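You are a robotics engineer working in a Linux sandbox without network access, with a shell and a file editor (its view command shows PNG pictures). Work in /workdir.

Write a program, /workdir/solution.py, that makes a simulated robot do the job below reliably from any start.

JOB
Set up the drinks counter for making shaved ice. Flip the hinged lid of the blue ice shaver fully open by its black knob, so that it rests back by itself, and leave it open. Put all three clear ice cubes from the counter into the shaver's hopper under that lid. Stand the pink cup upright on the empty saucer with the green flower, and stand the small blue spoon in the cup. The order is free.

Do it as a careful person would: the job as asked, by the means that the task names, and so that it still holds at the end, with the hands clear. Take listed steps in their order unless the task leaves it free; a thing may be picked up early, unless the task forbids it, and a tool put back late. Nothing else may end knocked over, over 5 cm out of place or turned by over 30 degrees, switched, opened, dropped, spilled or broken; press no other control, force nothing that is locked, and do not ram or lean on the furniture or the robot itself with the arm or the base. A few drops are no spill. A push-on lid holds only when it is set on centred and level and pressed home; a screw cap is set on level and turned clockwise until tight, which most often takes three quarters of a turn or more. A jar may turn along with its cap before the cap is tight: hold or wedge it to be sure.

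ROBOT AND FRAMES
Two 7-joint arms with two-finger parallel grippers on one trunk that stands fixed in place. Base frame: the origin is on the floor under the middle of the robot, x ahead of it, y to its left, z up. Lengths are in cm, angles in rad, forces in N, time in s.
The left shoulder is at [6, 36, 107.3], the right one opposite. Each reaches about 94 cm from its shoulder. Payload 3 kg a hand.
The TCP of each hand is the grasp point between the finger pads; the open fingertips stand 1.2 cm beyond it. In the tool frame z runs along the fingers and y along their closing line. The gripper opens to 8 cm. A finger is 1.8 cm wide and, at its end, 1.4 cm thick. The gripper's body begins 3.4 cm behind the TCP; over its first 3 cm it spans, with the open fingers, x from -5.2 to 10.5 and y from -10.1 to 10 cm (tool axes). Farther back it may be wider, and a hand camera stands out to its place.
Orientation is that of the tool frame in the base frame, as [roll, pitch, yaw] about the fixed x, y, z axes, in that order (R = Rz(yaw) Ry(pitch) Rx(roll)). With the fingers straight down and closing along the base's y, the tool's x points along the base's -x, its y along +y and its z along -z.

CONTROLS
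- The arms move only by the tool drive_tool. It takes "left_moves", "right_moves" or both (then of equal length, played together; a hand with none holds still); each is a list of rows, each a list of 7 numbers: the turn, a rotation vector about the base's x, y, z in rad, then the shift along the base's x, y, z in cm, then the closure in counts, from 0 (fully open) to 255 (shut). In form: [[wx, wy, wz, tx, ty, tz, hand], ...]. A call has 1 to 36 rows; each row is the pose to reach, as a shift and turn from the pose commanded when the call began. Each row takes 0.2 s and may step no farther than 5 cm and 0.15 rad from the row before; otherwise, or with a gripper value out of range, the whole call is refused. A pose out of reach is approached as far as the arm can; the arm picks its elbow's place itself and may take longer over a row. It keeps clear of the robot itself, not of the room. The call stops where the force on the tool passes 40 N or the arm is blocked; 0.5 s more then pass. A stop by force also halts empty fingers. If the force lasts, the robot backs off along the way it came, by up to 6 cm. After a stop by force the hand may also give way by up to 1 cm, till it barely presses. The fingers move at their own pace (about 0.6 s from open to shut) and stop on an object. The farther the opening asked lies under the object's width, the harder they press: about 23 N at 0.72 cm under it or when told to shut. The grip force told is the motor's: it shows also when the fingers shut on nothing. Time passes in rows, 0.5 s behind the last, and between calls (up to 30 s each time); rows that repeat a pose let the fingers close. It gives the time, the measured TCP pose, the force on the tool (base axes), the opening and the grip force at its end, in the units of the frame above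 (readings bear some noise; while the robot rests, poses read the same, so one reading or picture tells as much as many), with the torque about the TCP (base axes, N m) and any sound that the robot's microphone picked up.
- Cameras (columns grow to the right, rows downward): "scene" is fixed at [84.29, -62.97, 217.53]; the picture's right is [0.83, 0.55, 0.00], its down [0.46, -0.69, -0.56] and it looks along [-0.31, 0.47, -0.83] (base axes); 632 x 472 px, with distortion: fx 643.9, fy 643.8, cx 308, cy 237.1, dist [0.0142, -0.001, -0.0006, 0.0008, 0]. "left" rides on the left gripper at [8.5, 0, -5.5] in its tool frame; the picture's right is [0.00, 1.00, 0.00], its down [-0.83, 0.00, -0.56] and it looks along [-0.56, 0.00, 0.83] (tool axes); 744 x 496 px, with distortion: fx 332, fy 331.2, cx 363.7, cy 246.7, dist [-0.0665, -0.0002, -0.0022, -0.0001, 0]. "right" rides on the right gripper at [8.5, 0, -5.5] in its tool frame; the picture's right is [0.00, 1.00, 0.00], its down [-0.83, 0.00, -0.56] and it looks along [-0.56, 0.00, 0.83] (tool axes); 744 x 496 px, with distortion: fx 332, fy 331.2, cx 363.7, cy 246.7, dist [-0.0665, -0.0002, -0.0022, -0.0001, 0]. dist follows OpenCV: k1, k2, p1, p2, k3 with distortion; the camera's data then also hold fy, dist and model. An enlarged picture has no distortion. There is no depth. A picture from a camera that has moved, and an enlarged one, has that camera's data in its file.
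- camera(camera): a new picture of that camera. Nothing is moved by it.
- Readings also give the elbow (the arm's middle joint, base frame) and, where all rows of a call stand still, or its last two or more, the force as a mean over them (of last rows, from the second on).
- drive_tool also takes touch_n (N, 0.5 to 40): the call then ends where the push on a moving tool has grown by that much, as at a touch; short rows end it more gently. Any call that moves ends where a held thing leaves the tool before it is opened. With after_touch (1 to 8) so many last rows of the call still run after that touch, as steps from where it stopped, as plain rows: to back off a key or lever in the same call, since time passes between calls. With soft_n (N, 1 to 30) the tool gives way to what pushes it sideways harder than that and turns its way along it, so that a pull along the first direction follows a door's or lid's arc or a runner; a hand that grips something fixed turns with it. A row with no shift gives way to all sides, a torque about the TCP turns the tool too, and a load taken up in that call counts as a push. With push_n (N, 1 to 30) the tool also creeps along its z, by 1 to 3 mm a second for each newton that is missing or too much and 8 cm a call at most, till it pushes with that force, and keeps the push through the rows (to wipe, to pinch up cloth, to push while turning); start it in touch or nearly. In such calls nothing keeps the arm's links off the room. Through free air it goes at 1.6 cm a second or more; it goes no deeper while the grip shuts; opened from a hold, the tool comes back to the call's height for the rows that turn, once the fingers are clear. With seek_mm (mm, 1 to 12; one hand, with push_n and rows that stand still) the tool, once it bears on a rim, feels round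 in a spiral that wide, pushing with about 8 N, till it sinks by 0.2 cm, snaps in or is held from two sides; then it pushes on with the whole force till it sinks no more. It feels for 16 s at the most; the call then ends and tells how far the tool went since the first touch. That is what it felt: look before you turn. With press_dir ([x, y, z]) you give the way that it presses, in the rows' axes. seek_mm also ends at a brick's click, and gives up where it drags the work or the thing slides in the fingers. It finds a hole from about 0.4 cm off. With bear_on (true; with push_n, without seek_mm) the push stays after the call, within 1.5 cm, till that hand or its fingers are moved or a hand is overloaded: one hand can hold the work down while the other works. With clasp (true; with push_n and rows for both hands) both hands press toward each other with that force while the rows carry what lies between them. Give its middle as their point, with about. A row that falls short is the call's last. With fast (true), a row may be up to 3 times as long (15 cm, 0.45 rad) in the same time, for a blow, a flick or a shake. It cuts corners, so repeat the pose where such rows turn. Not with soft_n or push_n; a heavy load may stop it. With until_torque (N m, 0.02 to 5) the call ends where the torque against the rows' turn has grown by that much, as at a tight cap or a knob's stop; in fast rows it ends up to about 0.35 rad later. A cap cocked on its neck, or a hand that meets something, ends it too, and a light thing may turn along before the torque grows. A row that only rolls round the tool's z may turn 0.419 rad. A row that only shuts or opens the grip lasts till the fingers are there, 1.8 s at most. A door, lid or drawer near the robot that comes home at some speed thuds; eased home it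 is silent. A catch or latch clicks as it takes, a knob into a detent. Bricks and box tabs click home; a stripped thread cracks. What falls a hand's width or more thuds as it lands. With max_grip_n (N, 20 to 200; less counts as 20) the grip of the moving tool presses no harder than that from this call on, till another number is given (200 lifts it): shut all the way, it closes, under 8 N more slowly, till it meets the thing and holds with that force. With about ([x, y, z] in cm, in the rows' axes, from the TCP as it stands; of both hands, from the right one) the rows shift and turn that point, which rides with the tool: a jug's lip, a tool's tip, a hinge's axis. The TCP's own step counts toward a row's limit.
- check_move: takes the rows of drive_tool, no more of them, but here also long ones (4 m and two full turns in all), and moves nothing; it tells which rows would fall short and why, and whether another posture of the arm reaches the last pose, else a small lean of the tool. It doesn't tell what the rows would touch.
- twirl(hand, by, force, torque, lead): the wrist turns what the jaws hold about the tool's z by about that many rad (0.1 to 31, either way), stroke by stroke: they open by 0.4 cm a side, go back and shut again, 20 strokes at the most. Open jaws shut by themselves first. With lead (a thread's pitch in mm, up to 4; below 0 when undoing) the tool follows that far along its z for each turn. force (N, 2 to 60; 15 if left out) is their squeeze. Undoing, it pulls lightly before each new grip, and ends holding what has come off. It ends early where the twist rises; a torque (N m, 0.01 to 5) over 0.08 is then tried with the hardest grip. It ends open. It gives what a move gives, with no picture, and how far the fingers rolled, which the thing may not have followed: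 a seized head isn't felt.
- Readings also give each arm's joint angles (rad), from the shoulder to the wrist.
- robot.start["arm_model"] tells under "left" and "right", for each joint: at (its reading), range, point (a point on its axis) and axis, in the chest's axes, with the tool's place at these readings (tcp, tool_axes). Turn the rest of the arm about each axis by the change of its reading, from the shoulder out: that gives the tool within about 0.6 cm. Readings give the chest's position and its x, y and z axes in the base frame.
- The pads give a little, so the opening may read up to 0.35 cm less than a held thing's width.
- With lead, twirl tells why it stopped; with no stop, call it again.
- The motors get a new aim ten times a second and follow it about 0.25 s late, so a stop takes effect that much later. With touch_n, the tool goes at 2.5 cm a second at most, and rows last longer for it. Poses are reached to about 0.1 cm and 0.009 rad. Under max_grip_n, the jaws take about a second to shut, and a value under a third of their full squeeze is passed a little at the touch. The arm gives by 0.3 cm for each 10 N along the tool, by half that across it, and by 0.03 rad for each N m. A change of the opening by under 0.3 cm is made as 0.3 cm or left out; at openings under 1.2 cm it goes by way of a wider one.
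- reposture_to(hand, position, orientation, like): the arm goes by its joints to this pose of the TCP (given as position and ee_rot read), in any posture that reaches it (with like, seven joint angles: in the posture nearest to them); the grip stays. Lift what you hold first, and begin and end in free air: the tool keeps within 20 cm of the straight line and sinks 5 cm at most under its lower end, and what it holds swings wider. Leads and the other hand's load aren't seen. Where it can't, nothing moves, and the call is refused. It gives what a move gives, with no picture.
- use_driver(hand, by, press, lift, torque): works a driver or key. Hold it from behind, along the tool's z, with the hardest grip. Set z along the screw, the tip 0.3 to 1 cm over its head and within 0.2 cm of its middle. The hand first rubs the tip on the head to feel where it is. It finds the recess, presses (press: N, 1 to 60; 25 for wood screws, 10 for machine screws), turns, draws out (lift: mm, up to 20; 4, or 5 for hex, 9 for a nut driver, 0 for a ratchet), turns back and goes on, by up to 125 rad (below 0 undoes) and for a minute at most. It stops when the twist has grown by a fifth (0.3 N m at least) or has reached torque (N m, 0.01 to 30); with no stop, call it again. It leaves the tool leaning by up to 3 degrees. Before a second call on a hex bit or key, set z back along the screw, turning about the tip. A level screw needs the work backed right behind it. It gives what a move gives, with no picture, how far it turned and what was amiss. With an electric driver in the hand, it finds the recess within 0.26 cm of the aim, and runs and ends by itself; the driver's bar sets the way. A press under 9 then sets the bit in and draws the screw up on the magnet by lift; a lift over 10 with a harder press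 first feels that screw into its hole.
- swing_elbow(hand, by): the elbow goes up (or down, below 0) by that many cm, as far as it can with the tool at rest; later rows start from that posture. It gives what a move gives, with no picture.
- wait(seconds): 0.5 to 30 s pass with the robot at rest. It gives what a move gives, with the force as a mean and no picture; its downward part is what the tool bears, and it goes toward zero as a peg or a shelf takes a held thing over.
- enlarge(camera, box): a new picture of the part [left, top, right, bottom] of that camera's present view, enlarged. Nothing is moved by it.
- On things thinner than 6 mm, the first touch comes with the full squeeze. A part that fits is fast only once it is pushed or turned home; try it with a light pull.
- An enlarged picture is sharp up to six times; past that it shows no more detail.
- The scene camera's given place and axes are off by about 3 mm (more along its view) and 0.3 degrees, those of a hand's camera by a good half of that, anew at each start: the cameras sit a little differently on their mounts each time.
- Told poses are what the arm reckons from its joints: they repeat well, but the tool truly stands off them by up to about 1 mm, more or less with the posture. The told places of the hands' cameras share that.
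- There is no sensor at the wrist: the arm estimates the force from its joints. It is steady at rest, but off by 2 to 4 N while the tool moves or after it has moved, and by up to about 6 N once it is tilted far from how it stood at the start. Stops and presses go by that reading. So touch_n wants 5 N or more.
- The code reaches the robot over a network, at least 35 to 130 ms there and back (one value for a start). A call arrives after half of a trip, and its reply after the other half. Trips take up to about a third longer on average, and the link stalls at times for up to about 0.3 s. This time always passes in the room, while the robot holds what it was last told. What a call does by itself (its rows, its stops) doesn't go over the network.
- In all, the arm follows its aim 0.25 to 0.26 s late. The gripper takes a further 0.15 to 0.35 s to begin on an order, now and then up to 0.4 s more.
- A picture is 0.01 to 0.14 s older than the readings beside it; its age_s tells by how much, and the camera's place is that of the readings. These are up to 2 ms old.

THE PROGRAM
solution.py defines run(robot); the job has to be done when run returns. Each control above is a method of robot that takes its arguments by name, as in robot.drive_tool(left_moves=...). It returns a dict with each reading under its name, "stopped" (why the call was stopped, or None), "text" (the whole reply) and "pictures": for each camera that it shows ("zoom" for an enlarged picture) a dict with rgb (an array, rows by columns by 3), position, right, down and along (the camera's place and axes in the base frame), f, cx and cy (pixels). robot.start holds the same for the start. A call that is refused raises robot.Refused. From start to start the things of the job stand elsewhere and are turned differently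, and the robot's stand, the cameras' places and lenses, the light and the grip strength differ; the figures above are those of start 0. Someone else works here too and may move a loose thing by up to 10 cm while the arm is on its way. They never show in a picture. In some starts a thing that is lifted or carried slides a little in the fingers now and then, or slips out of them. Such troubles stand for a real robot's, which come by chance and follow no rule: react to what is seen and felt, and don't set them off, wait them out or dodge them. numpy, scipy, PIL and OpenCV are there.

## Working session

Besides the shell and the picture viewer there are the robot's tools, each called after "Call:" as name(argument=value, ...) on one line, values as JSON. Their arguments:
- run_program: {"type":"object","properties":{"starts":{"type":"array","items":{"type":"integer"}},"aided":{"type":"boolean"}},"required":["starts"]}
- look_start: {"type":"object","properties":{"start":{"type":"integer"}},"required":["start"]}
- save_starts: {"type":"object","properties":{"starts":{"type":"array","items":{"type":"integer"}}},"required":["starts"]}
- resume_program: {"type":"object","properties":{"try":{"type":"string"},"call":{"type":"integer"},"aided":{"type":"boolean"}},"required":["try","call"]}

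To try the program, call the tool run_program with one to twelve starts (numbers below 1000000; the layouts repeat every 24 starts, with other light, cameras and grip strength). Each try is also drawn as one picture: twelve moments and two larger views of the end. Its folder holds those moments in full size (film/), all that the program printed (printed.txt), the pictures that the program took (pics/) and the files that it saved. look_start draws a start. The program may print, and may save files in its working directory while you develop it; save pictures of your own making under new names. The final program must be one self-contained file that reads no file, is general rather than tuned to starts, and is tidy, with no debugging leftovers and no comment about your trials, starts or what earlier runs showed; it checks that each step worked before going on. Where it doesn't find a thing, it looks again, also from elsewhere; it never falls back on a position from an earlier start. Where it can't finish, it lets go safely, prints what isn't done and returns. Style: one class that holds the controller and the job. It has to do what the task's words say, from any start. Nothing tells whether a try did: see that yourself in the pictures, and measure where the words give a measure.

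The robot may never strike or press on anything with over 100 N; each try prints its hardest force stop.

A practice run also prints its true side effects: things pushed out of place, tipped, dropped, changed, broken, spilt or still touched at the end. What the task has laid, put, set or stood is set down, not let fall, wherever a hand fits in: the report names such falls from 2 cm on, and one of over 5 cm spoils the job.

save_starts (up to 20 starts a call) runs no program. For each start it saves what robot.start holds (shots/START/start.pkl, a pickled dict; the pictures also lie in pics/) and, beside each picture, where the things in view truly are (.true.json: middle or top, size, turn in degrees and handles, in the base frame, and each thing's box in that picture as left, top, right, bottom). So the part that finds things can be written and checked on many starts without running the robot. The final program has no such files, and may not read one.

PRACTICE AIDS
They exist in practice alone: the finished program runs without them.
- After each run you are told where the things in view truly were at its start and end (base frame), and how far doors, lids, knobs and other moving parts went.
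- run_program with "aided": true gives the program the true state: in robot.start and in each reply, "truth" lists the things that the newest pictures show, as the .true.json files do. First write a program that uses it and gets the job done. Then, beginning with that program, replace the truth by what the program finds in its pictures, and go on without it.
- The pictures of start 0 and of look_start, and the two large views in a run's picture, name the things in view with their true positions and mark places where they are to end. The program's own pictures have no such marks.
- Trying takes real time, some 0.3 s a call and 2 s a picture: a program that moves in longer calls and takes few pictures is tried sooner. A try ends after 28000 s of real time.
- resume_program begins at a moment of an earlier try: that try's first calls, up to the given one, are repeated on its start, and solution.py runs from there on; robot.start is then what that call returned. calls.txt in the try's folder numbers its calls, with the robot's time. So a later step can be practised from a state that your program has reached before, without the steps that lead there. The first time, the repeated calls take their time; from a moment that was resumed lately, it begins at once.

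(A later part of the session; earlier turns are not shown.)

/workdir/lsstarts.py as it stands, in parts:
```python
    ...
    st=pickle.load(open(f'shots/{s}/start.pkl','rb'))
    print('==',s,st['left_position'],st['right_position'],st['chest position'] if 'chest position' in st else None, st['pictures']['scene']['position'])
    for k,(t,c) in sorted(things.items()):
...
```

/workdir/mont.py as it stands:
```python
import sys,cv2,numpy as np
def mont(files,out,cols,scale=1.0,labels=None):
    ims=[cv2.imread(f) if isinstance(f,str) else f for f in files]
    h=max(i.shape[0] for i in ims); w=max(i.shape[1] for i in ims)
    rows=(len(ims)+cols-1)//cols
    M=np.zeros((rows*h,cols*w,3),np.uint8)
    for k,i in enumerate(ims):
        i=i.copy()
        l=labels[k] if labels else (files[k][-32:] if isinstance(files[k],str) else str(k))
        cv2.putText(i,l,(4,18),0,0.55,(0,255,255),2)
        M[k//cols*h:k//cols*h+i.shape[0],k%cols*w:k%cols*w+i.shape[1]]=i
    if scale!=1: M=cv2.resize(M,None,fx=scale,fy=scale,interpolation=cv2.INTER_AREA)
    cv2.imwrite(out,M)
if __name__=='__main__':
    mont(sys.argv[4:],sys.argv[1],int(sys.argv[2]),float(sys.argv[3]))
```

View /workdir/v/a.png

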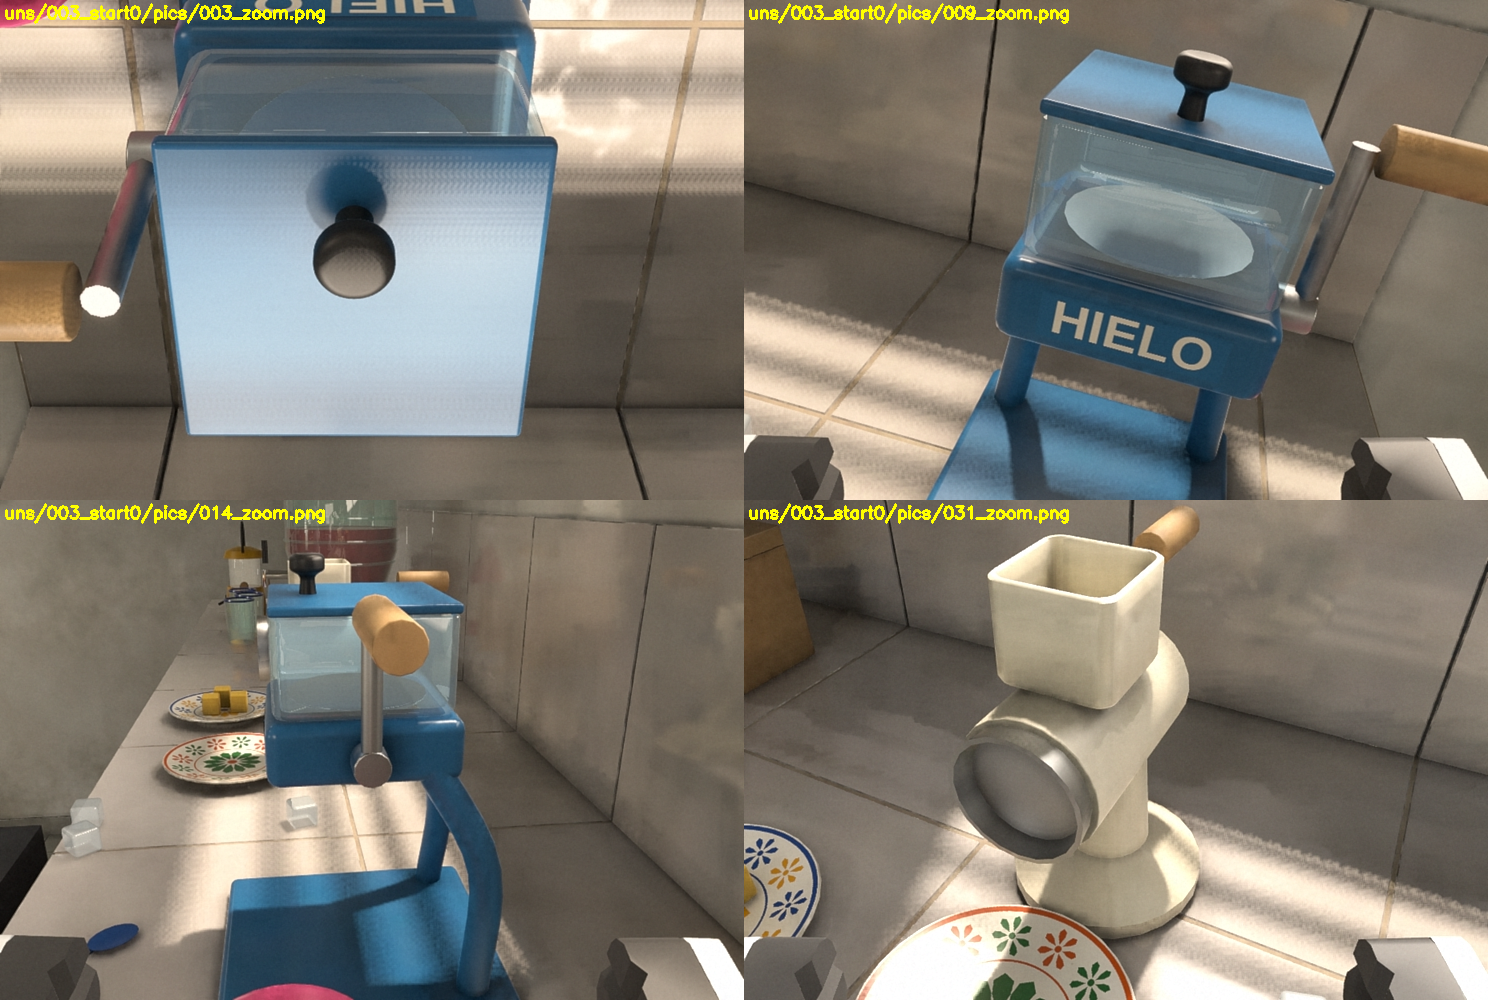

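View /workdir/v/b.png

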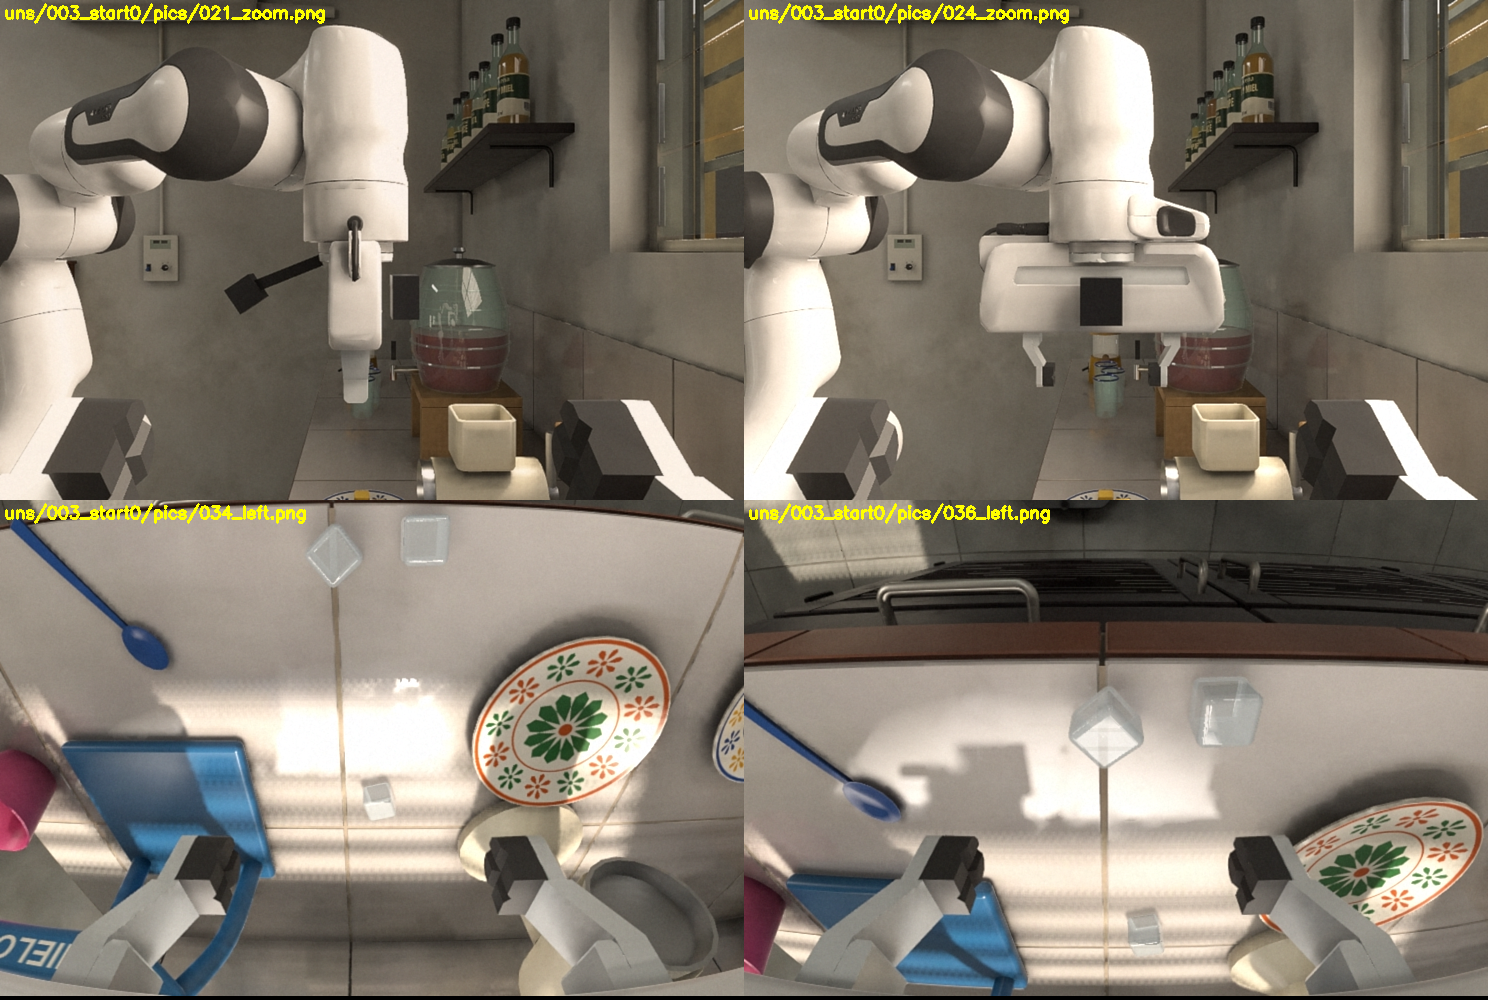

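```bash
cd /workdir; cat > util.py <<'E'
import json,cv2,numpy as np,pickle
def load(path):
    d=json.load(open(path.replace('.png','.json')))
    d={k:(np.array(v,float) if isinstance(v,list) else v) for k,v in d.items()}
    d['rgb']=cv2.imread(path)[:,:,::-1].copy(); return d
def proj(p,X):
    X=np.asarray(X,float)-p['position']; z=X@p['along']; x=X@p['right']/z; y=X@p['down']/z
    if 'dist' in p:
        k1,k2,p1,p2,k3=p['dist']; r=x*x+y*y; s=1+k1*r+k2*r*r+k3*r**3
        x,y=x*s+2*p1*x*y+p2*(r+2*x*x),y*s+p1*(r+2*y*y)+2*p2*x*y
    return np.stack([p['f']*x+p['cx'],p.get('fy',p['f'])*y+p['cy']],-1)
def ray(p,uv):
    uv=np.asarray(uv,float).reshape(-1,1,2)
    K=np.array([[p['f'],0,p['cx']],[0,p.get('fy',p['f']),p['cy']],[0,0,1]])
    n=cv2.undistortPoints(uv,K,p.get('dist',np.zeros(5))).reshape(-1,2)
    return n[:,:1]*p['right']+n[:,1:]*p['down']+p['along']
def onplane(p,uv,axis,val):
    d=ray(p,uv); return p['position']+d*((val-p['position'][axis])/d[:,axis])[:,None]
def tri(obs):
    A=np.zeros((3,3));b=np.zeros(3)
    for p,uv in obs:
        d=ray(p,uv)[0]; d/=np.linalg.norm(d); M=np.eye(3)-np.outer(d,d); A+=M; b+=M@p['position']
    return np.linalg.solve(A,b)
def rect(p,o,a,b,ra,rb,s):
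    A,B=np.meshgrid(np.arange(ra[0],ra[1],1/s),np.arange(rb[0],rb[1],1/s))
    uv=proj(p,np.array(o)+A[...,None]*np.array(a)+B[...,None]*np.array(b)).astype(np.float32)
    im=cv2.remap(p['rgb'],uv[...,0],uv[...,1],cv2.INTER_CUBIC)[:,:,::-1].copy()
    return im
def grid(im,ra,rb,s,step=1,lab=2):
    ov=im.copy()
    for v in np.arange(np.ceil(ra[0]/step)*step,ra[1],step):
        x=int(round((v-ra[0])*s)); cv2.line(ov,(x,0),(x,im.shape[0]),(0,255,0) if v%(5*step) else (0,0,255),1)
    for v in np.arange(np.ceil(rb[0]/step)*step,rb[1],step):
        y=int(round((v-rb[0])*s)); cv2.line(ov,(0,y),(im.shape[1],y),(0,255,0) if v%(5*step) else (0,0,255),1)
    im=cv2.addWeighted(im,0.75,ov,0.25,0)
    for v in np.arange(np.ceil(ra[0]/lab)*lab,ra[1],lab): cv2.putText(im,'%g'%v,(int((v-ra[0])*s)-6,im.shape[0]-4),0,0.38,(0,255,255),1)
    for v in np.arange(np.ceil(rb[0]/lab)*lab,rb[1],lab): cv2.putText(im,'%g'%v,(0,int((v-rb[0])*s)+4),0,0.38,(0,255,255),1)
    return im
E
cat > m1.py <<'E'
from util import *
from mont import mont
np.set_printoptions(precision=2,suppress=True)
P='runs/003_start0/pics/'
top,fr,sd,gr=[load(P+n+'_zoom.png') for n in('003','009','014','031')]
S=np.array([60,-8,0])
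def T(n,*o): print(n,tri(o)-S)
T('lid front -y top',(top,(153,150)),(fr,(1333-744,174)))
T('lid front +y top',(top,(557,150)),(fr,(1042-744,99)))
T('lid back +y top',(top,(523,435)),(fr,(1096-744,50)))
T('lid back -y top',(top,(186,435)),(fr,(1306-744,99)))
T('crank arm top',(top,(100,300)),(fr,(1367-744,146)))
print('base',onplane(sd,[(232,380),(457,369)],2,91.4)-S)
print('wall',onplane(sd,[(612,321),(743,460)],2,90),onplane(top,[(400,407)],2,90), onplane(fr,[(1353-744,345)],2,90))
h1,h2=load(P+'021_zoom.png'),load(P+'024_zoom.png')
a=grid(rect(h1,[45,10,125],[1,0,0],[0,0,-1],(-32,12),(-32,4),17),(-32,12),(-32,4),17)
b=grid(rect(h2,[45,10,125],[1,0,0],[0,0,-1],(-14,14),(-20,4),26),(-14,14),(-20,4),26)
c=grid(rect(sd,[60,-8,0],[1,0,0],[0,0,-1],(-8,8),(-122,-108),44),(-8,8),(-122,-108),44,0.5,1)
d=grid(rect(fr,[57,-8,0],[0,-1,0],[0,0,-1],(-3,13),(-122,-108),44),(-3,13),(-122,-108),44,0.5,1)
mont([a,b,c,d],'v/a.png',2,labels=['','','',''])
E
python3 m1.py
```

```text
lid front -y top [ -5.14  -5.46 116.48]
lid front +y top [ -5.2    5.45 116.6 ]
lid back +y top [  5.5    5.44 116.61]
lid back -y top [  5.38  -5.5  116.71]
crank arm top [ -0.03  -7.62 116.49]
base [[-9.84  8.61 91.4 ]
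 [ 9.93  7.99 91.4 ]]
wall [[ 89.51   9.84  90.  ]
 [ 88.29 -13.05  90.  ]] [[89.66 -4.83 90.  ]] [[ 89.09 -29.93  90.  ]]
```

View /workdir/v/a.png

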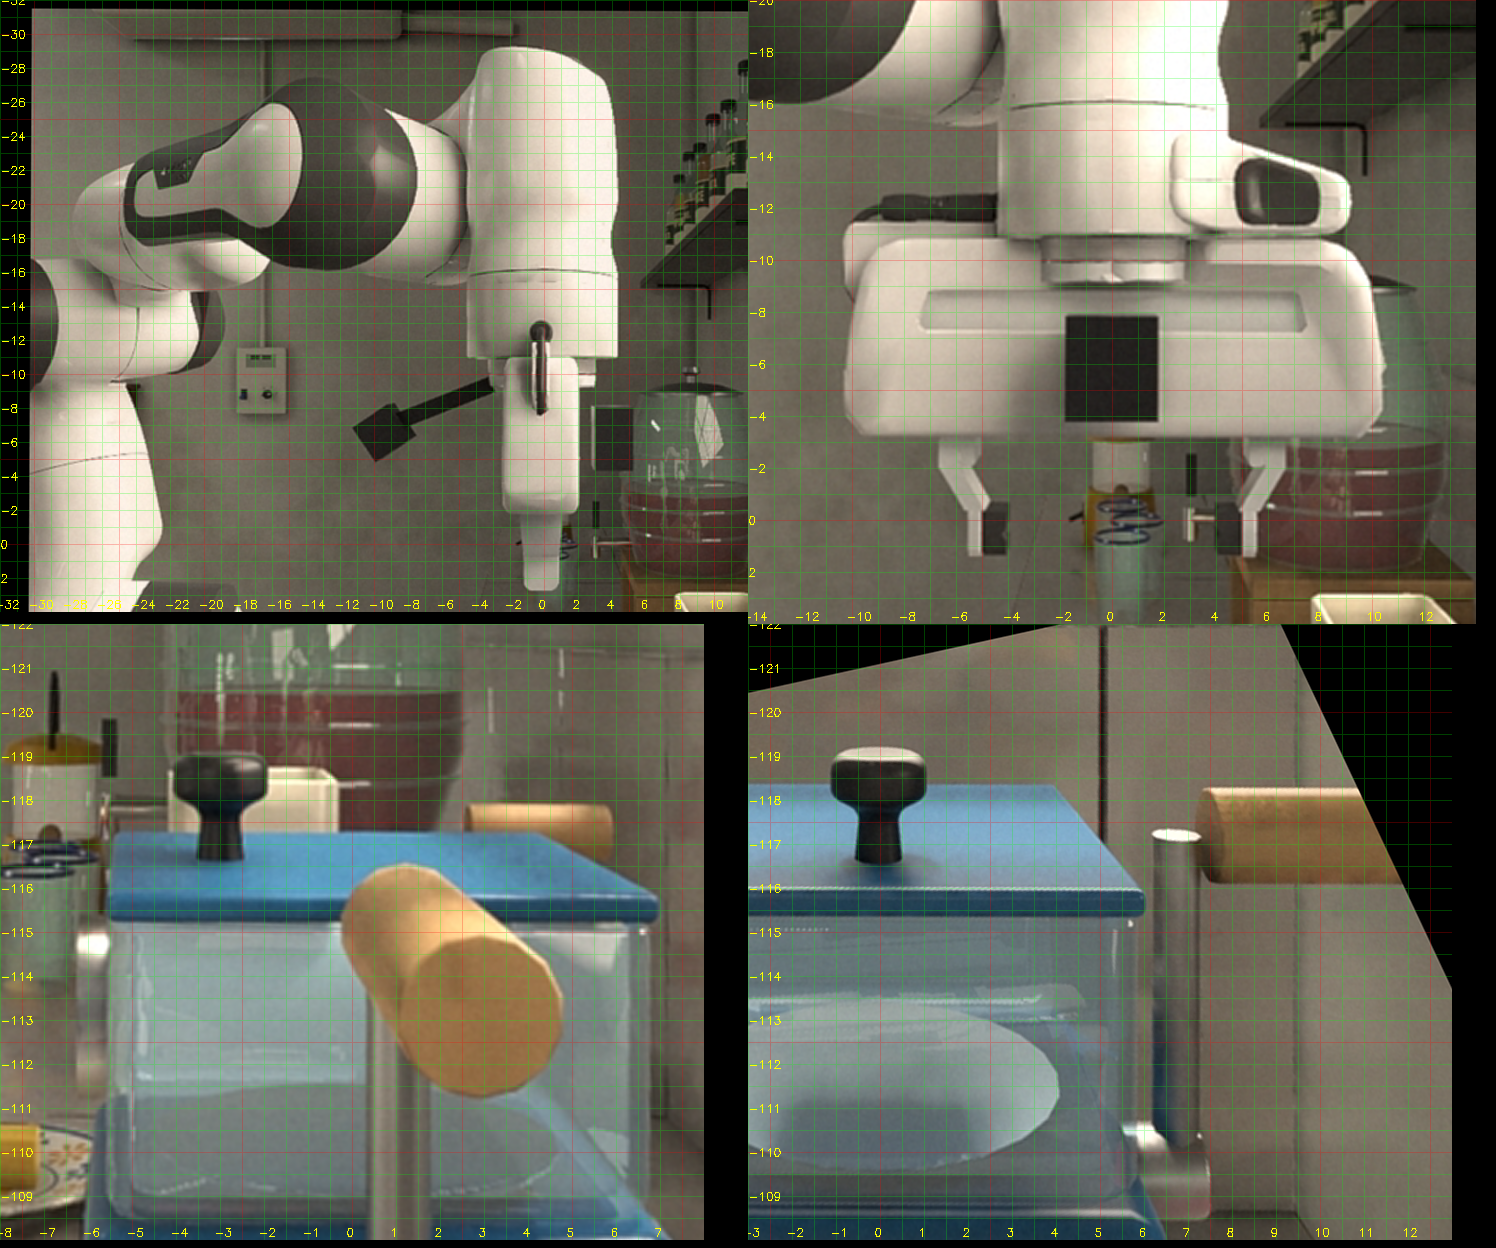

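```bash
cd /workdir; cat > k1.py <<'E'
import pickle,re,numpy as np,time
from scipy.spatial.transform import Rotation as Rot
np.set_printoptions(precision=3,suppress=True,linewidth=150)
st=pickle.load(open('shots/0/start.pkl','rb'))
def rod(a,t):
    K=np.array([[0,-a[2],a[1]],[a[2],0,-a[0]],[-a[1],a[0],0]]); return np.eye(3)+np.sin(t)*K+(1-np.cos(t))*K@K
class Arm:
    def __init__(s,m):
        s.at=np.array(m['at']); s.P=np.array(m['point'])+[0,0,107.3]; s.A=np.array(m['axis']); s.A/=np.linalg.norm(s.A,axis=1)[:,None]
        s.tcp=np.array(m['tcp'])+[0,0,107.3]; s.R=np.array(m['tool_axes']).T; s.rng=np.array(m['range'])
    def fk(s,q):
        R=np.eye(3);t=np.zeros(3);P=[];A=[]
        for i in range(7):
            P.append(R@s.P[i]+t);A.append(R@s.A[i])
            Ri=rod(s.A[i],q[i]-s.at[i]); t=t+R@(s.P[i]-Ri@s.P[i]); R=R@Ri
        return R@s.tcp+t,R@s.R,np.array(P),np.array(A)
    def ik(s,q,p,R,k=0,q0=None):
        for it in range(30):
            pc,Rc,P,A=s.fk(q); e=np.r_[(p-pc)/100,Rot.from_matrix(R@Rc.T).as_rotvec()]
            J=np.r_[np.cross(A,pc-P).T/100,A.T]; Jp=np.linalg.pinv(J); dq=Jp@e
            if it==0 and k: dq+=(np.eye(7)-Jp@J)@(q0-q)*k
            q=q+dq
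            if np.abs(e).max()<1e-4: break
        return q
arms={h:Arm(st['arm_model'][h]) for h in('left','right')}
q={h:np.array(st[h+'_joint angles']) for h in arms}
for l in open('runs/003_start0/printed.txt'):
    if l.startswith('go '):
        h=l.split()[1]; qn=np.array(eval(l[l.rindex('['):])); a=arms[h]
        p0,R0,*_=a.fk(q[h]); p1,R1,*_=a.fk(qn); w=Rot.from_matrix(R1@R0.T).as_rotvec()
        out=[]
        for k in (0,0.01):
            x=q[h].copy()
            for t in np.linspace(0,1,30): x=a.ik(x,p0+t*(p1-p0),Rot.from_rotvec(w*t).as_matrix()@R0,k,a.at)
            out.append(x-qn)
        print(h,p1,qn,'err',out[0][[0,2,4]],out[1][[0,2,4]]); q[h]=qn
for h,a in arms.items():
    z=np.zeros(7); p,R,P,A=a.fk(z); print(h,p,R,P,A,sep='\n')
E
python3 k1.py
```

```text
right [ 49.92   -8.119 135.085] [ 0.227 -0.021  0.332  1.363  0.007  1.796  0.56 ] err [ 0.003 -0.003 -0.   ] [ 0.006 -0.006 -0.   ]
right [ 37.542  -7.85  115.844] [-0.363 -1.599  1.415  2.623  2.875  0.045  1.525] err [ 0.119 -0.329  0.937] [ 0.098 -0.303  0.87 ]
right [ 39.943 -34.988 135.082] [-0.288 -0.583  0.19   1.888  0.11   1.829 -0.103] err [-0.393  0.215  0.145] [-0.221  0.126  0.079]
right [ 55.864 -42.821 115.055] [-0.511  0.237 -0.086  2.082  1.429  2.089  0.845] err [-0.015  0.016 -0.002] [ 0.046 -0.049  0.007]
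right [ 40.019 -34.948 134.94 ] [-0.284 -0.583  0.192  1.892  0.103  1.824 -0.105] err [ 0.02  -0.012 -0.007] [ 0.081 -0.048 -0.028]
left [ 44.849   9.961 125.052] [ 0.391 -0.286  0.168  1.915  0.047  1.51   0.548] err [ 0.012 -0.01  -0.003] [ 0.012 -0.01  -0.003]
right [ 45.063 -25.611 131.083] [-0.288 -0.347  0.007  2.578  1.937  2.122  1.108] err [-0.033  0.03   0.007] [ 0.048 -0.044 -0.01 ]
left [ 45.101  10.034 124.947] [ 0.557 -0.278  0.024  1.915  0.009  1.504 -0.993] err [ 0.011 -0.01  -0.003] [ 0.014 -0.012 -0.003]
left [ 45.009  10.022 125.094] [ 0.365 -0.288  0.188  1.916  0.051  1.504  0.55 ] err [ 0.012 -0.01  -0.003] [ 0.019 -0.016 -0.005]
right [ 39.983 -35.004 135.008] [-0.288 -0.578  0.19   1.885  0.11   1.834 -0.106] err [ 0.026 -0.015 -0.009] [ 0.108 -0.065 -0.037]
left [ 36.369  17.264 119.134] [ 0.803 -0.766  0.298  2.819 -1.384  1.367 -1.077] err [-0.016  0.012  0.005] [-0.004  0.003  0.001]
left [ 42.041  12.078 109.987] [ 0.452 -0.374  0.122  2.386  0.051  1.127  0.545] err [-0.019  0.018  0.007] [-0.011  0.01   0.004]
left [ 35.057  10.191 100.027] [ 0.513 -0.398  0.218  2.674  0.108  0.859  0.639] err [ 0.006 -0.006 -0.003] [-0.004  0.004  0.002]
left [ 41.994  12.005 130.046] [ 0.426 -0.358  0.126  1.854  0.042  1.644  0.552] err [ 0.021 -0.016 -0.006] [ 0.009 -0.007 -0.002]
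left
[ -2.813  36.008 197.998]
[[ 1.  0. -0.]
 [-0.  1.  0.]
 [ 0. -0.  1.]]
[[  6.     36.    107.3  ]
 [  6.     36.    107.3  ]
 [  6.     35.997 138.904]
 [ 14.242  36.002 138.897]
 [  5.985  35.999 177.3  ]
 [  5.985  35.999 177.3  ]
 [ -2.82   36.007 187.998]]
[[ 0.  0. -1.]
 [-0.  1.  0.]
 [ 0. -0. -1.]
 [ 0.  1.  0.]
 [ 0. -0. -1.]
 [ 0.  1. -0.]
 [ 0. -0. -1.]]
right
[ -2.812 -36.002 198.004]
[[ 1.  0. -0.]
 [-0.  1. -0.]
 [ 0.  0.  1.]]
[[  6.    -36.    107.3  ]
 [  6.    -36.    107.3  ]
 [  5.996 -36.003 138.897]
 [ 14.245 -35.997 138.904]
 [  5.995 -36.003 177.304]
 [  5.995 -36.003 177.304]
 [ -2.809 -36.003 188.004]]
[[ 0.  0.  1.]
 [-0.  1.  0.]
 [-0. -0.  1.]
 [-0.  1.  0.]
 [-0. -0.  1.]
 [ 0.  1.  0.]
 [-0. -0.  1.]]
```

```bash
cd /workdir; cat > exlib.py <<'E'
import numpy as np, time, pickle, os
from scipy.spatial.transform import Rotation as Rot
np.set_printoptions(precision=2,suppress=True,linewidth=150)
def unit(v):
    v=np.asarray(v,float); return v/np.linalg.norm(v)
def frame(z,xhint):
    z=unit(z); x=unit(np.asarray(xhint,float)-np.dot(xhint,z)*z); return np.c_[x,np.cross(z,x),z]
def rot(axis,deg): return Rot.from_rotvec(unit(axis)*np.radians(deg)).as_matrix()
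D=frame([0,0,-1],[-1,0,0])
CAM=np.array([8.5,0,-5.5]); CAMR=np.array([[0,1,0],[-0.8265,0,-0.563],[-0.563,0,0.8265]]).T
def lookat(c,t,up):
    a=unit(np.array(t,float)-c); d=-unit(np.array(up,float)-np.dot(up,a)*a); r=np.cross(d,a)
    R=np.c_[r,d,a]@CAMR.T
    return np.array(c)-R@CAM,R
class J:
    def __init__(s,robot):
        s.r=robot; s.st=robot.start; s.g={'left':0,'right':0}; s.cmd={h:s.pose(h) for h in s.g}
    def pose(s,h):
        return np.array(s.st[h+'_position']),Rot.from_euler('xyz',s.st[h+'_ee_rot']).as_matrix()
    def path(s,h,poses,step=4,hold=0,**k):
        pts=[]; p0,R0=s.cmd[h]
        for p,R in poses:
            w=Rot.from_matrix(R@R0.T).as_rotvec(); d=np.array(p)-p0
            n=int(max(1,np.ceil(np.linalg.norm(w)/0.13),np.ceil(np.linalg.norm(d)/step)))
            pts+=[(p0+d*i/n,Rot.from_rotvec(w*i/n).as_matrix()@R0) for i in range(1,n+1)]; p0,R0=np.array(p,float),R
        pts+=[pts[-1]]*hold
        while pts:
            p0,R0=s.cmd[h]; ch,pts=pts[:36],pts[36:]
            rows=[[float(x) for x in (*Rot.from_matrix(R@R0.T).as_rotvec(),*(p-p0),s.g[h])] for p,R in ch]
            s.st=s.r.drive_tool(**{h+'_moves':rows},**k); s.cmd[h]=ch[-1]
            extra=[l for l in s.st['text'].split('\n') if not l.startswith(('left','right','chest','t:'))]
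            print(h[0],'to',ch[-1][0],len(rows),s.st['stopped'],'at',s.st[h+'_position'],'F',s.st[h+'_contact_force'],'w',s.st[h+'_grip_width'],s.st[h+'_grip_force'],extra)
            if s.st['stopped']: s.cmd[h]=s.pose(h); break
    def go(s,h,p,R=None,**k): s.path(h,[(p,s.cmd[h][1] if R is None else R)],**k)
    def grip(s,h,w,**k):
        s.g[h]=int(round(255*(1-w/8))); s.go(h,*s.cmd[h],**k)
    def pic(s,c,box=None):
        s.last=s.r.camera(camera=c) if box is None else s.r.enlarge(camera=c,box=box); return s.last
    def around(s,c,X,r):
        p=s.st['pictures'].get(c) or s.r.start['pictures'][c]; d=np.array(X)-p['position']; z=d@p['along']
        u,v=p['f']*(d@p['right'])/z+p['cx'],p['f']*(d@p['down'])/z+p['cy']; a=p['f']*r/z
        return s.pic(c,[int(max(0,u-1.34*a)),int(max(0,v-a)),int(min(631,u+1.34*a)),int(min(471,v+a))])
    def tr(s,name,src=None):
        return [t for t in (src or s.st)['truth'] if t['name']==name and 'centre' in t]
E
cat exlib.py > solution.py; cat >> solution.py <<'E'
def run(robot):
    j=J(robot); h='right'
    piv=np.array([65.7,-8,116.4]); k0=np.array([57,-8,118.55])
    knob=lambda th: piv+rot([0,1,0],th)@(k0-piv)
    def lid(n): print('   LID',n,[t['now'] for t in j.tr('ice shaver lid')])
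    j.g[h]=110
    j.go(h,k0+[0,0,6],D)
    for th in (45,75):
        j.go(h,k0+[0,0,0.2],D,step=2); j.grip(h,1.85)
        j.path(h,[(knob(t)+[0,0,0.2],D) for t in np.arange(5,th+1,5)]); lid('held')
        j.grip(h,4.5); lid('released'); j.st=robot.wait(seconds=1); lid('later')
        if j.tr('ice shaver lid')[0]['now']>10: break
        j.go(h,k0+[0,0,6],D)
    a=j.tr('ice shaver lid')[0]['now']
    j.go(h,knob(a)+[0,0,0.2],D,step=2); j.grip(h,1.85)
    j.path(h,[(knob(t)+[0,0,0.2],D) for t in np.arange(a+5,97,5)]); lid('held'); j.pic(h)
    j.grip(h,4.5); lid('released'); j.st=robot.wait(seconds=1); lid('later')
    j.go(h,j.cmd[h][0]+[0,0,6],step=2); j.go(h,[50,-10,135]); lid('away'); j.pic(h)
    j.go(h,[35,-35,135])
    h='left'
    for c,yaw,dy in (([35.1,10.2],40,2.2),([34.2,15.9],2,-2.2)):
        R=rot([0,0,1],yaw)@D; j.g[h]=90
        j.go(h,[*c,102],R); j.go(h,[*c,92.0],R,step=2); j.pic(h); j.grip(h,0); j.go(h,[*c,98],R,step=2); j.pic(h)
        print(j.tr('ice cube',j.last))
        j.path(h,[([42,5,124],R),([58,-8+dy,124],D)]); j.pic(h); print(j.tr('ice cube',j.last))
        j.go(h,[58,-8+dy,112.4],D,touch_n=6); j.pic(h); print(j.tr('ice cube',j.last)); j.grip(h,3.6); print(j.tr('ice cube'))
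        j.go(h,[58,-8+dy,124],D,step=2); j.path(h,[([50,-8,130],D)]); j.pic(h); j.pic(h,[250,150,490,310]); j.go(h,[40,10,124],D)
E
```

```text
(no output)
```

Call:
run_program(starts=[0], aided=true)

```text
start 0: the program ran to its end; ended at 69 s after 54 calls; force stops 0; side effects: ice cube was dropped, not set down; ice cube was dropped, not set down; ice cube was let fall 6 cm into its place; ice cube was let fall 8 cm into its place; picture: runs/004_start0/film.png
truly, at the start (base frame, cm): ice shaver lid middle [59.8, -8.0, 116.5], turned to -0.0 degrees (shut 0.0, open 110.0); ice cube middle [56.7, 13.6, 91.3], turned 16.0 degrees; ice cube middle [35.1, 10.2, 91.3], turned 40.0 degrees; ice cube middle [34.2, 15.9, 91.3], turned 2.0 degrees; sundae cup middle [54.6, -24.4, 93.3], turned -172.0 degrees; talavera saucer middle [48.5, 30.0, 91.0], turned 112.0 degrees; enamel spoon middle [37.3, -8.2, 90.2], turned 38.0 degrees; sundae cup top [54.6, -24.4, 90.4], turned -172.0 degrees; ice shaver crank middle [60.0, -18.5, 114.4], turned to 0.0 degrees (shut 0.0, open 360.0)
truly, at the end (base frame, cm): ice shaver lid middle [62.9, -8.0, 121.6], turned to 60.9 degrees (shut 0.0, open 110.0); ice cube middle [56.7, 13.6, 91.3], turned 16.0 degrees; ice shaver hopper top [60.0, -8.0, 110.4], turned -90.0 degrees; ice cube middle [56.8, -6.8, 111.8], turned -28.0 degrees; ice cube middle [57.4, -10.5, 111.8], turned -45.0 degrees; sundae cup middle [54.6, -24.4, 93.3], turned -172.0 degrees; talavera saucer middle [48.5, 30.0, 91.0], turned 112.0 degrees; enamel spoon middle [37.3, -8.2, 90.2], turned 38.0 degrees; sundae cup top [54.6, -24.4, 90.4], turned -172.0 degrees; ice shaver crank middle [60.0, -18.5, 114.4], turned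 to 0.0 degrees (shut 0.0, open 360.0); ice shaver middle [60.0, -8.0, 103.0], turned -90.0 degrees; rotary grater middle [62.5, 30.0, 102.7], turned -90.0 degrees; rotary grater crank middle [70.9, 30.0, 110.9], turned to 0.0 degrees (shut 0.0, open 360.0)
truly, parts that move: ice shaver lid turns from 0 (shut) to 110 (open) degrees: -0 at the start, -0 to 95.7 on the way, 60.9 at the end; ice shaver crank turns from 0 (shut) to 360 (open) degrees: 0 at the start, 0 to 0 on the way, 0 at the end; rotary grater crank turns from 0 (shut) to 360 (open) degrees: 0 at the start, 0 to 0 on the way, 0 at the end; street window right first slat turns from 0 (shut) to 88 (open) degrees: 0 at the start, 0 to 0 on the way, 0 at the end; fourth drinks drawer slides from 0 (shut) to 340 (open) mm: 0 at the start, 0 to 0 on the way, 0 at the end
5.89, 98.01] F [-0.7, -0.5, -1.5] w 2.76 23.0 []
[{'name': 'ice cube', 'centre': [56.7, 13.6, 91.3], 'size': [2.8, 2.8, 2.6], 'yaw': 16.0, 'tilt': 0, 'foot_top_z': [90.0, 92.6]}, {'name': 'ice cube', 'centre': [57.3, -7.6, 111.8], 'size': [2.8, 2.8, 2.6], 'yaw': -27.0, 'tilt': 90, 'foot_top_z': [110.4, 113.2]}, {'name': 'ice cube', 'centre': [34.1, 15.9, 97.3], 'size': [2.8, 2.8, 2.6], 'yaw': 2.0, 'tilt': 0, 'foot_top_z': [96.0, 98.6]}]
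l to [ 58.  -10.2 124. ] 14 None at [57.97, -10.19, 123.9] F [-1.4, 0.9, -1.1] w 2.76 22.8 []
[{'name': 'ice cube', 'centre': [56.7, 13.6, 91.3], 'size': [2.8, 2.8, 2.6], 'yaw': 16.0, 'tilt': 0, 'foot_top_z': [90.0, 92.6]}, {'name': 'ice cube', 'centre': [57.3, -7.6, 111.8], 'size': [2.8, 2.8, 2.6], 'yaw': -27.0, 'tilt': 90, 'foot_top_z': [110.4, 113.2]}, {'name': 'ice cube', 'centre': [57.9, -10.2, 123.2], 'size': [2.8, 2.8, 2.6], 'yaw': 0.0, 'tilt': 0, 'foot_top_z': [121.9, 124.5]}]
l to [ 58.  -10.2 112.4] 3 stopped in row 2 (left hand): the force on the tool changed by as much as was asked; the commanded pose now lies on the row's line, as far along as the tool got at [57.97, -10.32, 121.07] F [-2.4, -1.9, 0.9] w 2.76 23.0 ["stopped in row 2 (left hand): the force on the tool changed by as much as was asked; the commanded pose now lies on the row's line, as far along as the tool got"]
[{'name': 'ice cube', 'centre': [56.7, 13.6, 91.3], 'size': [2.8, 2.8, 2.6], 'yaw': 16.0, 'tilt': 0, 'foot_top_z': [90.0, 92.6]}, {'name': 'ice cube', 'centre': [57.3, -7.6, 111.8], 'size': [2.8, 2.8, 2.6], 'yaw': 52.0, 'tilt': 90, 'foot_top_z': [110.4, 113.2]}, {'name': 'ice cube', 'centre': [57.9, -10.3, 120.4], 'size': [2.8, 2.8, 2.6], 'yaw': 0.0, 'tilt': 1, 'foot_top_z': [119.1, 121.7]}]
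l to [ 57.97 -10.32 121.07] 1 None at [57.94, -10.28, 121.1] F [-0.9, -3.6, 1.7] w 3.57 0.0 []
[{'name': 'ice cube', 'centre': [56.7, 13.6, 91.3], 'size': [2.8, 2.8, 2.6], 'yaw': 16.0, 'tilt': 0, 'foot_top_z': [90.0, 92.6]}, {'name': 'ice cube', 'centre': [56.8, -6.8, 111.8], 'size': [2.8, 2.8, 2.6], 'yaw': 61.0, 'tilt': 90, 'foot_top_z': [110.4, 113.2]}, {'name': 'ice cube', 'centre': [57.7, -10.3, 112.0], 'size': [2.8, 2.8, 2.6], 'yaw': -45.0, 'tilt': 98, 'foot_top_z': [110.4, 113.5]}]
l to [ 58.  -10.2 124. ] 2 None at [58.0, -10.07, 124.0] F [-0.9, 0.3, -1.5] w 3.57 0.0 []
l to [ 50.  -8. 130.] 3 None at [50.05, -7.83, 129.96] F [0.1, -1.6, -0.3] w 3.57 0.1 []
l to [ 40.  10. 124.] 6 None at [40.09, 10.05, 123.99] F [-0.6, 0.5, -0.2] w 3.57 0.0 []
```

```bash
cd /workdir; R=$(ls -d runs/* | tail -1); cut -c1-330 $R/printed.txt | head -40; ls $R/pics/*.png
```

```text
r to [ 57.    -8.   124.55] 9 None at [56.99, -7.98, 124.51] F [-1.1, -0.2, 1.7] w 4.59 0.1 []
r to [ 57.    -8.   118.75] 3 None at [56.99, -8.01, 118.79] F [-0.5, -1.2, 0.4] w 4.59 0.0 []
r to [ 57.    -8.   118.75] 1 None at [57.01, -8.0, 118.77] F [-0.9, -1.3, 0.3] w 2.16 9.1 []
r to [ 61.07  -8.   124.27] 9 None at [60.94, -7.99, 124.41] F [-4.0, -0.2, 1.9] w 2.16 8.9 []
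   LID held [45.2]
r to [ 61.07  -8.   124.27] 1 None at [61.06, -8.03, 124.24] F [-0.8, -0.6, -0.1] w 4.47 0.1 ['heard: thud']
   LID released [-0.0]
   LID later [-0.0]
r to [ 57.    -8.   124.55] 2 None at [57.01, -8.05, 124.5] F [-0.3, 0.6, -0.9] w 4.47 0.0 []
r to [ 57.    -8.   118.75] 3 None at [56.97, -7.98, 118.76] F [-1.2, -0.7, 1.1] w 4.47 0.1 []
r to [ 57.    -8.   118.75] 1 None at [56.98, -8.0, 118.77] F [-1.0, -0.9, 0.6] w 2.16 8.8 []
r to [ 65.53  -8.   125.56] 15 None at [65.44, -7.99, 125.73] F [-1.9, 0.2, 3.4] w 2.16 9.1 []
   LID held [75.7]
r to [ 65.53  -8.   125.56] 1 None at [65.44, -8.01, 125.54] F [-0.6, 0.5, 1.0] w 4.47 0.0 []
   LID released [75.8]
   LID later [75.8]
r to [ 65.65  -8.   125.56] 1 None at [65.6, -8.01, 125.54] F [-0.5, 0.5, 0.5] w 4.47 0.1 []
r to [ 65.65  -8.   125.56] 1 None at [65.63, -7.99, 125.57] F [-0.8, 0.7, 0.6] w 2.16 8.8 []
r to [ 68.72  -8.   125.04] 4 None at [68.67, -7.99, 125.13] F [-1.0, 0.3, 3.0] w 2.16 9.2 []
   LID held [95.7]
r to [ 68.72  -8.   125.04] 1 None at [68.68, -8.01, 125.04] F [-0.7, 0.1, 0.6] w 4.47 0.0 []
   LID released [95.7]
   LID later [95.7]
r to [ 68.72  -8.   131.04] 4 None at [68.7, -8.01, 126.6] F [-0.4, 0.5, 1.1] w 4.47 0.0 []
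r to [ 50. -10. 135.] 5 None at [49.99, -10.03, 130.5] F [-0.3, -0.5, -0.5] w 4.47 0.0 []
   LID away [60.0]
r to [ 35. -35. 135.] 8 None at [34.89, -35.04, 130.58] F [-0.5, 1.2, 1.3] w 4.47 0.1 []
l to [ 35.1  10.2 102. ] 11 None at [35.11, 10.25, 101.96] F [-0.9, -0.5, -0.4] w 5.19 0.1 []
l to [35.1 10.2 92. ] 5 None at [35.11, 10.25, 92.05] F [-0.6, -1.5, 0.9] w 5.19 0.0 []
l to [35.1 10.2 92. ] 1 None at [35.1, 10.24, 91.97] F [-1.0, -1.3, 0.1] w 2.76 23.2 []
l to [35.1 10.2 98. ] 3 None at [35.1, 10.2, 98.0] F [-0.5, -1.8, -1.0] w 2.76 23.0 []
[{'name': 'ice cube', 'centre': [56.7, 13.6, 91.3], 'size': [2.8, 2.8, 2.6], 'yaw': 16.0, 'tilt': 0, 'foot_top_z': [90.0, 92.6]}, {'name': 'ice cube', 'centre': [35.1, 10.2, 97.3], 'size': [2.8, 2.8, 2.6], 'yaw': 40.0, 'tilt': 0, 'foot_top_z': [96.0, 98.6]}, {'name': 'ice cube', 'centre': [34.2, 15.9, 91.3], 'size': [2.8, 2.8, 2
l to [ 58.   -5.8 124. ] 13 None at [58.01, -5.72, 124.03] F [-1.4, -0.4, -0.4] w 2.76 23.2 []
[{'name': 'ice cube', 'centre': [56.7, 13.6, 91.3], 'size': [2.8, 2.8, 2.6], 'yaw': 16.0, 'tilt': 0, 'foot_top_z': [90.0, 92.6]}, {'name': 'ice cube', 'centre': [58.0, -5.8, 123.4], 'size': [2.8, 2.8, 2.6], 'yaw': 0.0, 'tilt': 0, 'foot_top_z': [122.1, 124.7]}, {'name': 'ice cube', 'centre': [34.2, 15.9, 91.3], 'size': [2.8, 2.8,
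l to [ 58.   -5.8 112.4] 3 stopped in row 1 (left hand): the force on the tool changed by as much as was asked; the commanded pose now lies on the row's line, as far along as the tool got at [58.01, -5.78, 121.28] F [-2.0, 0.7, 0.0] w 2.76 23.0 ["stopped in row 1 (left hand): the force on the tool changed by as much as was asked
[{'name': 'ice cube', 'centre': [56.7, 13.6, 91.3], 'size': [2.8, 2.8, 2.6], 'yaw': 16.0, 'tilt': 0, 'foot_top_z': [90.0, 92.6]}, {'name': 'ice cube', 'centre': [58.0, -5.8, 120.6], 'size': [2.8, 2.8, 2.6], 'yaw': 1.0, 'tilt': 0, 'foot_top_z': [119.3, 121.9]}, {'name': 'ice cube', 'centre': [34.2, 15.9, 91.3], 'size': [2.8, 2.8,
l to [ 58.01  -5.78 121.28] 1 None at [58.01, -5.81, 121.29] F [-2.1, -0.6, -0.9] w 3.57 0.0 ['heard: thud']
[{'name': 'ice cube', 'centre': [56.7, 13.6, 91.3], 'size': [2.8, 2.8, 2.6], 'yaw': 16.0, 'tilt': 0, 'foot_top_z': [90.0, 92.6]}, {'name': 'ice cube', 'centre': [57.6, -7.8, 112.0], 'size': [2.8, 2.8, 2.6], 'yaw': 130.0, 'tilt': 94, 'foot_top_z': [110.4, 113.5]}, {'name': 'ice cube', 'centre': [34.2, 15.9, 91.3], 'size': [2.8, 2
l to [ 58.   -5.8 124. ] 2 None at [58.03, -5.78, 124.0] F [-0.2, -0.5, -1.7] w 3.57 0.1 []
l to [ 50.  -8. 130.] 3 None at [50.01, -7.95, 129.97] F [-0.6, -0.7, -0.3] w 3.57 0.1 []
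runs/004_start0/pics/000_left.png
runs/004_start0/pics/000_right.png
runs/004_start0/pics/000_scene.png
runs/004_start0/pics/020_right.png
runs/004_start0/pics/026_right.png
runs/004_start0/pics/031_left.png
runs/004_start0/pics/034_left.png
runs/004_start0/pics/037_left.png
runs/004_start0/pics/039_left.png
runs/004_start0/pics/044_left.png
runs/004_start0/pics/045_zoom.png
runs/004_start0/pics/050_left.png
runs/004_start0/pics/053_left.png
runs/004_start0/pics/056_left.png
runs/004_start0/pics/058_left.png
runs/004_start0/pics/063_left.png
runs/004_start0/pics/064_zoom.png
```

```bash
cd /workdir; P=runs/004_start0/pics; python3 mont.py v/a.png 3 0.8 $P/020_right.png $P/031_left.png $P/034_left.png $P/056_left.png $P/063_left.png $P/064_zoom.png
```

```text
(no output)
```

View /workdir/v/a.png

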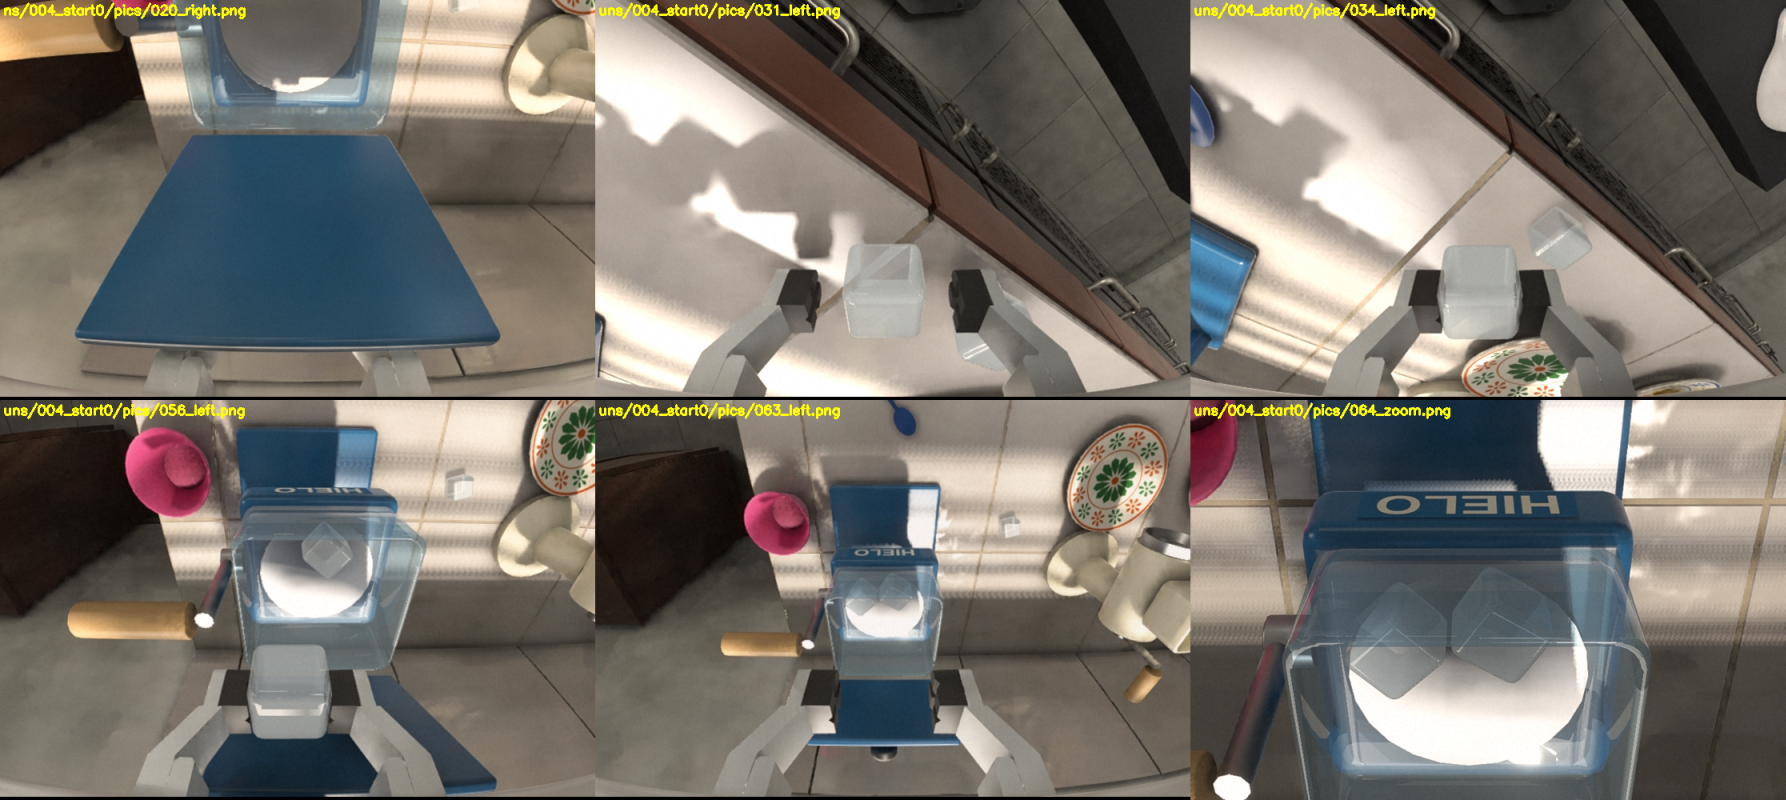

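```bash
cd /workdir; cat > m2.py <<'E'
from util import *
from mont import mont
ims=[];L=[]
for s in [1,3,8,13,14,15,16,17,18,21,22,23]:
    p=load(f'shots/{s}/pics/000_left.png')
    ra,rb=(-45,65),(15,105)
    im=rect(p,[0,0,90],[0,1,0],[1,0,0],ra,rb,4.3)
    ims.append(grid(im,ra,rb,4.3,10,10));L.append(str(s))
mont(ims,'v/a.png',4,labels=L)
E
python3 m2.py
```

```text
(no output)
```

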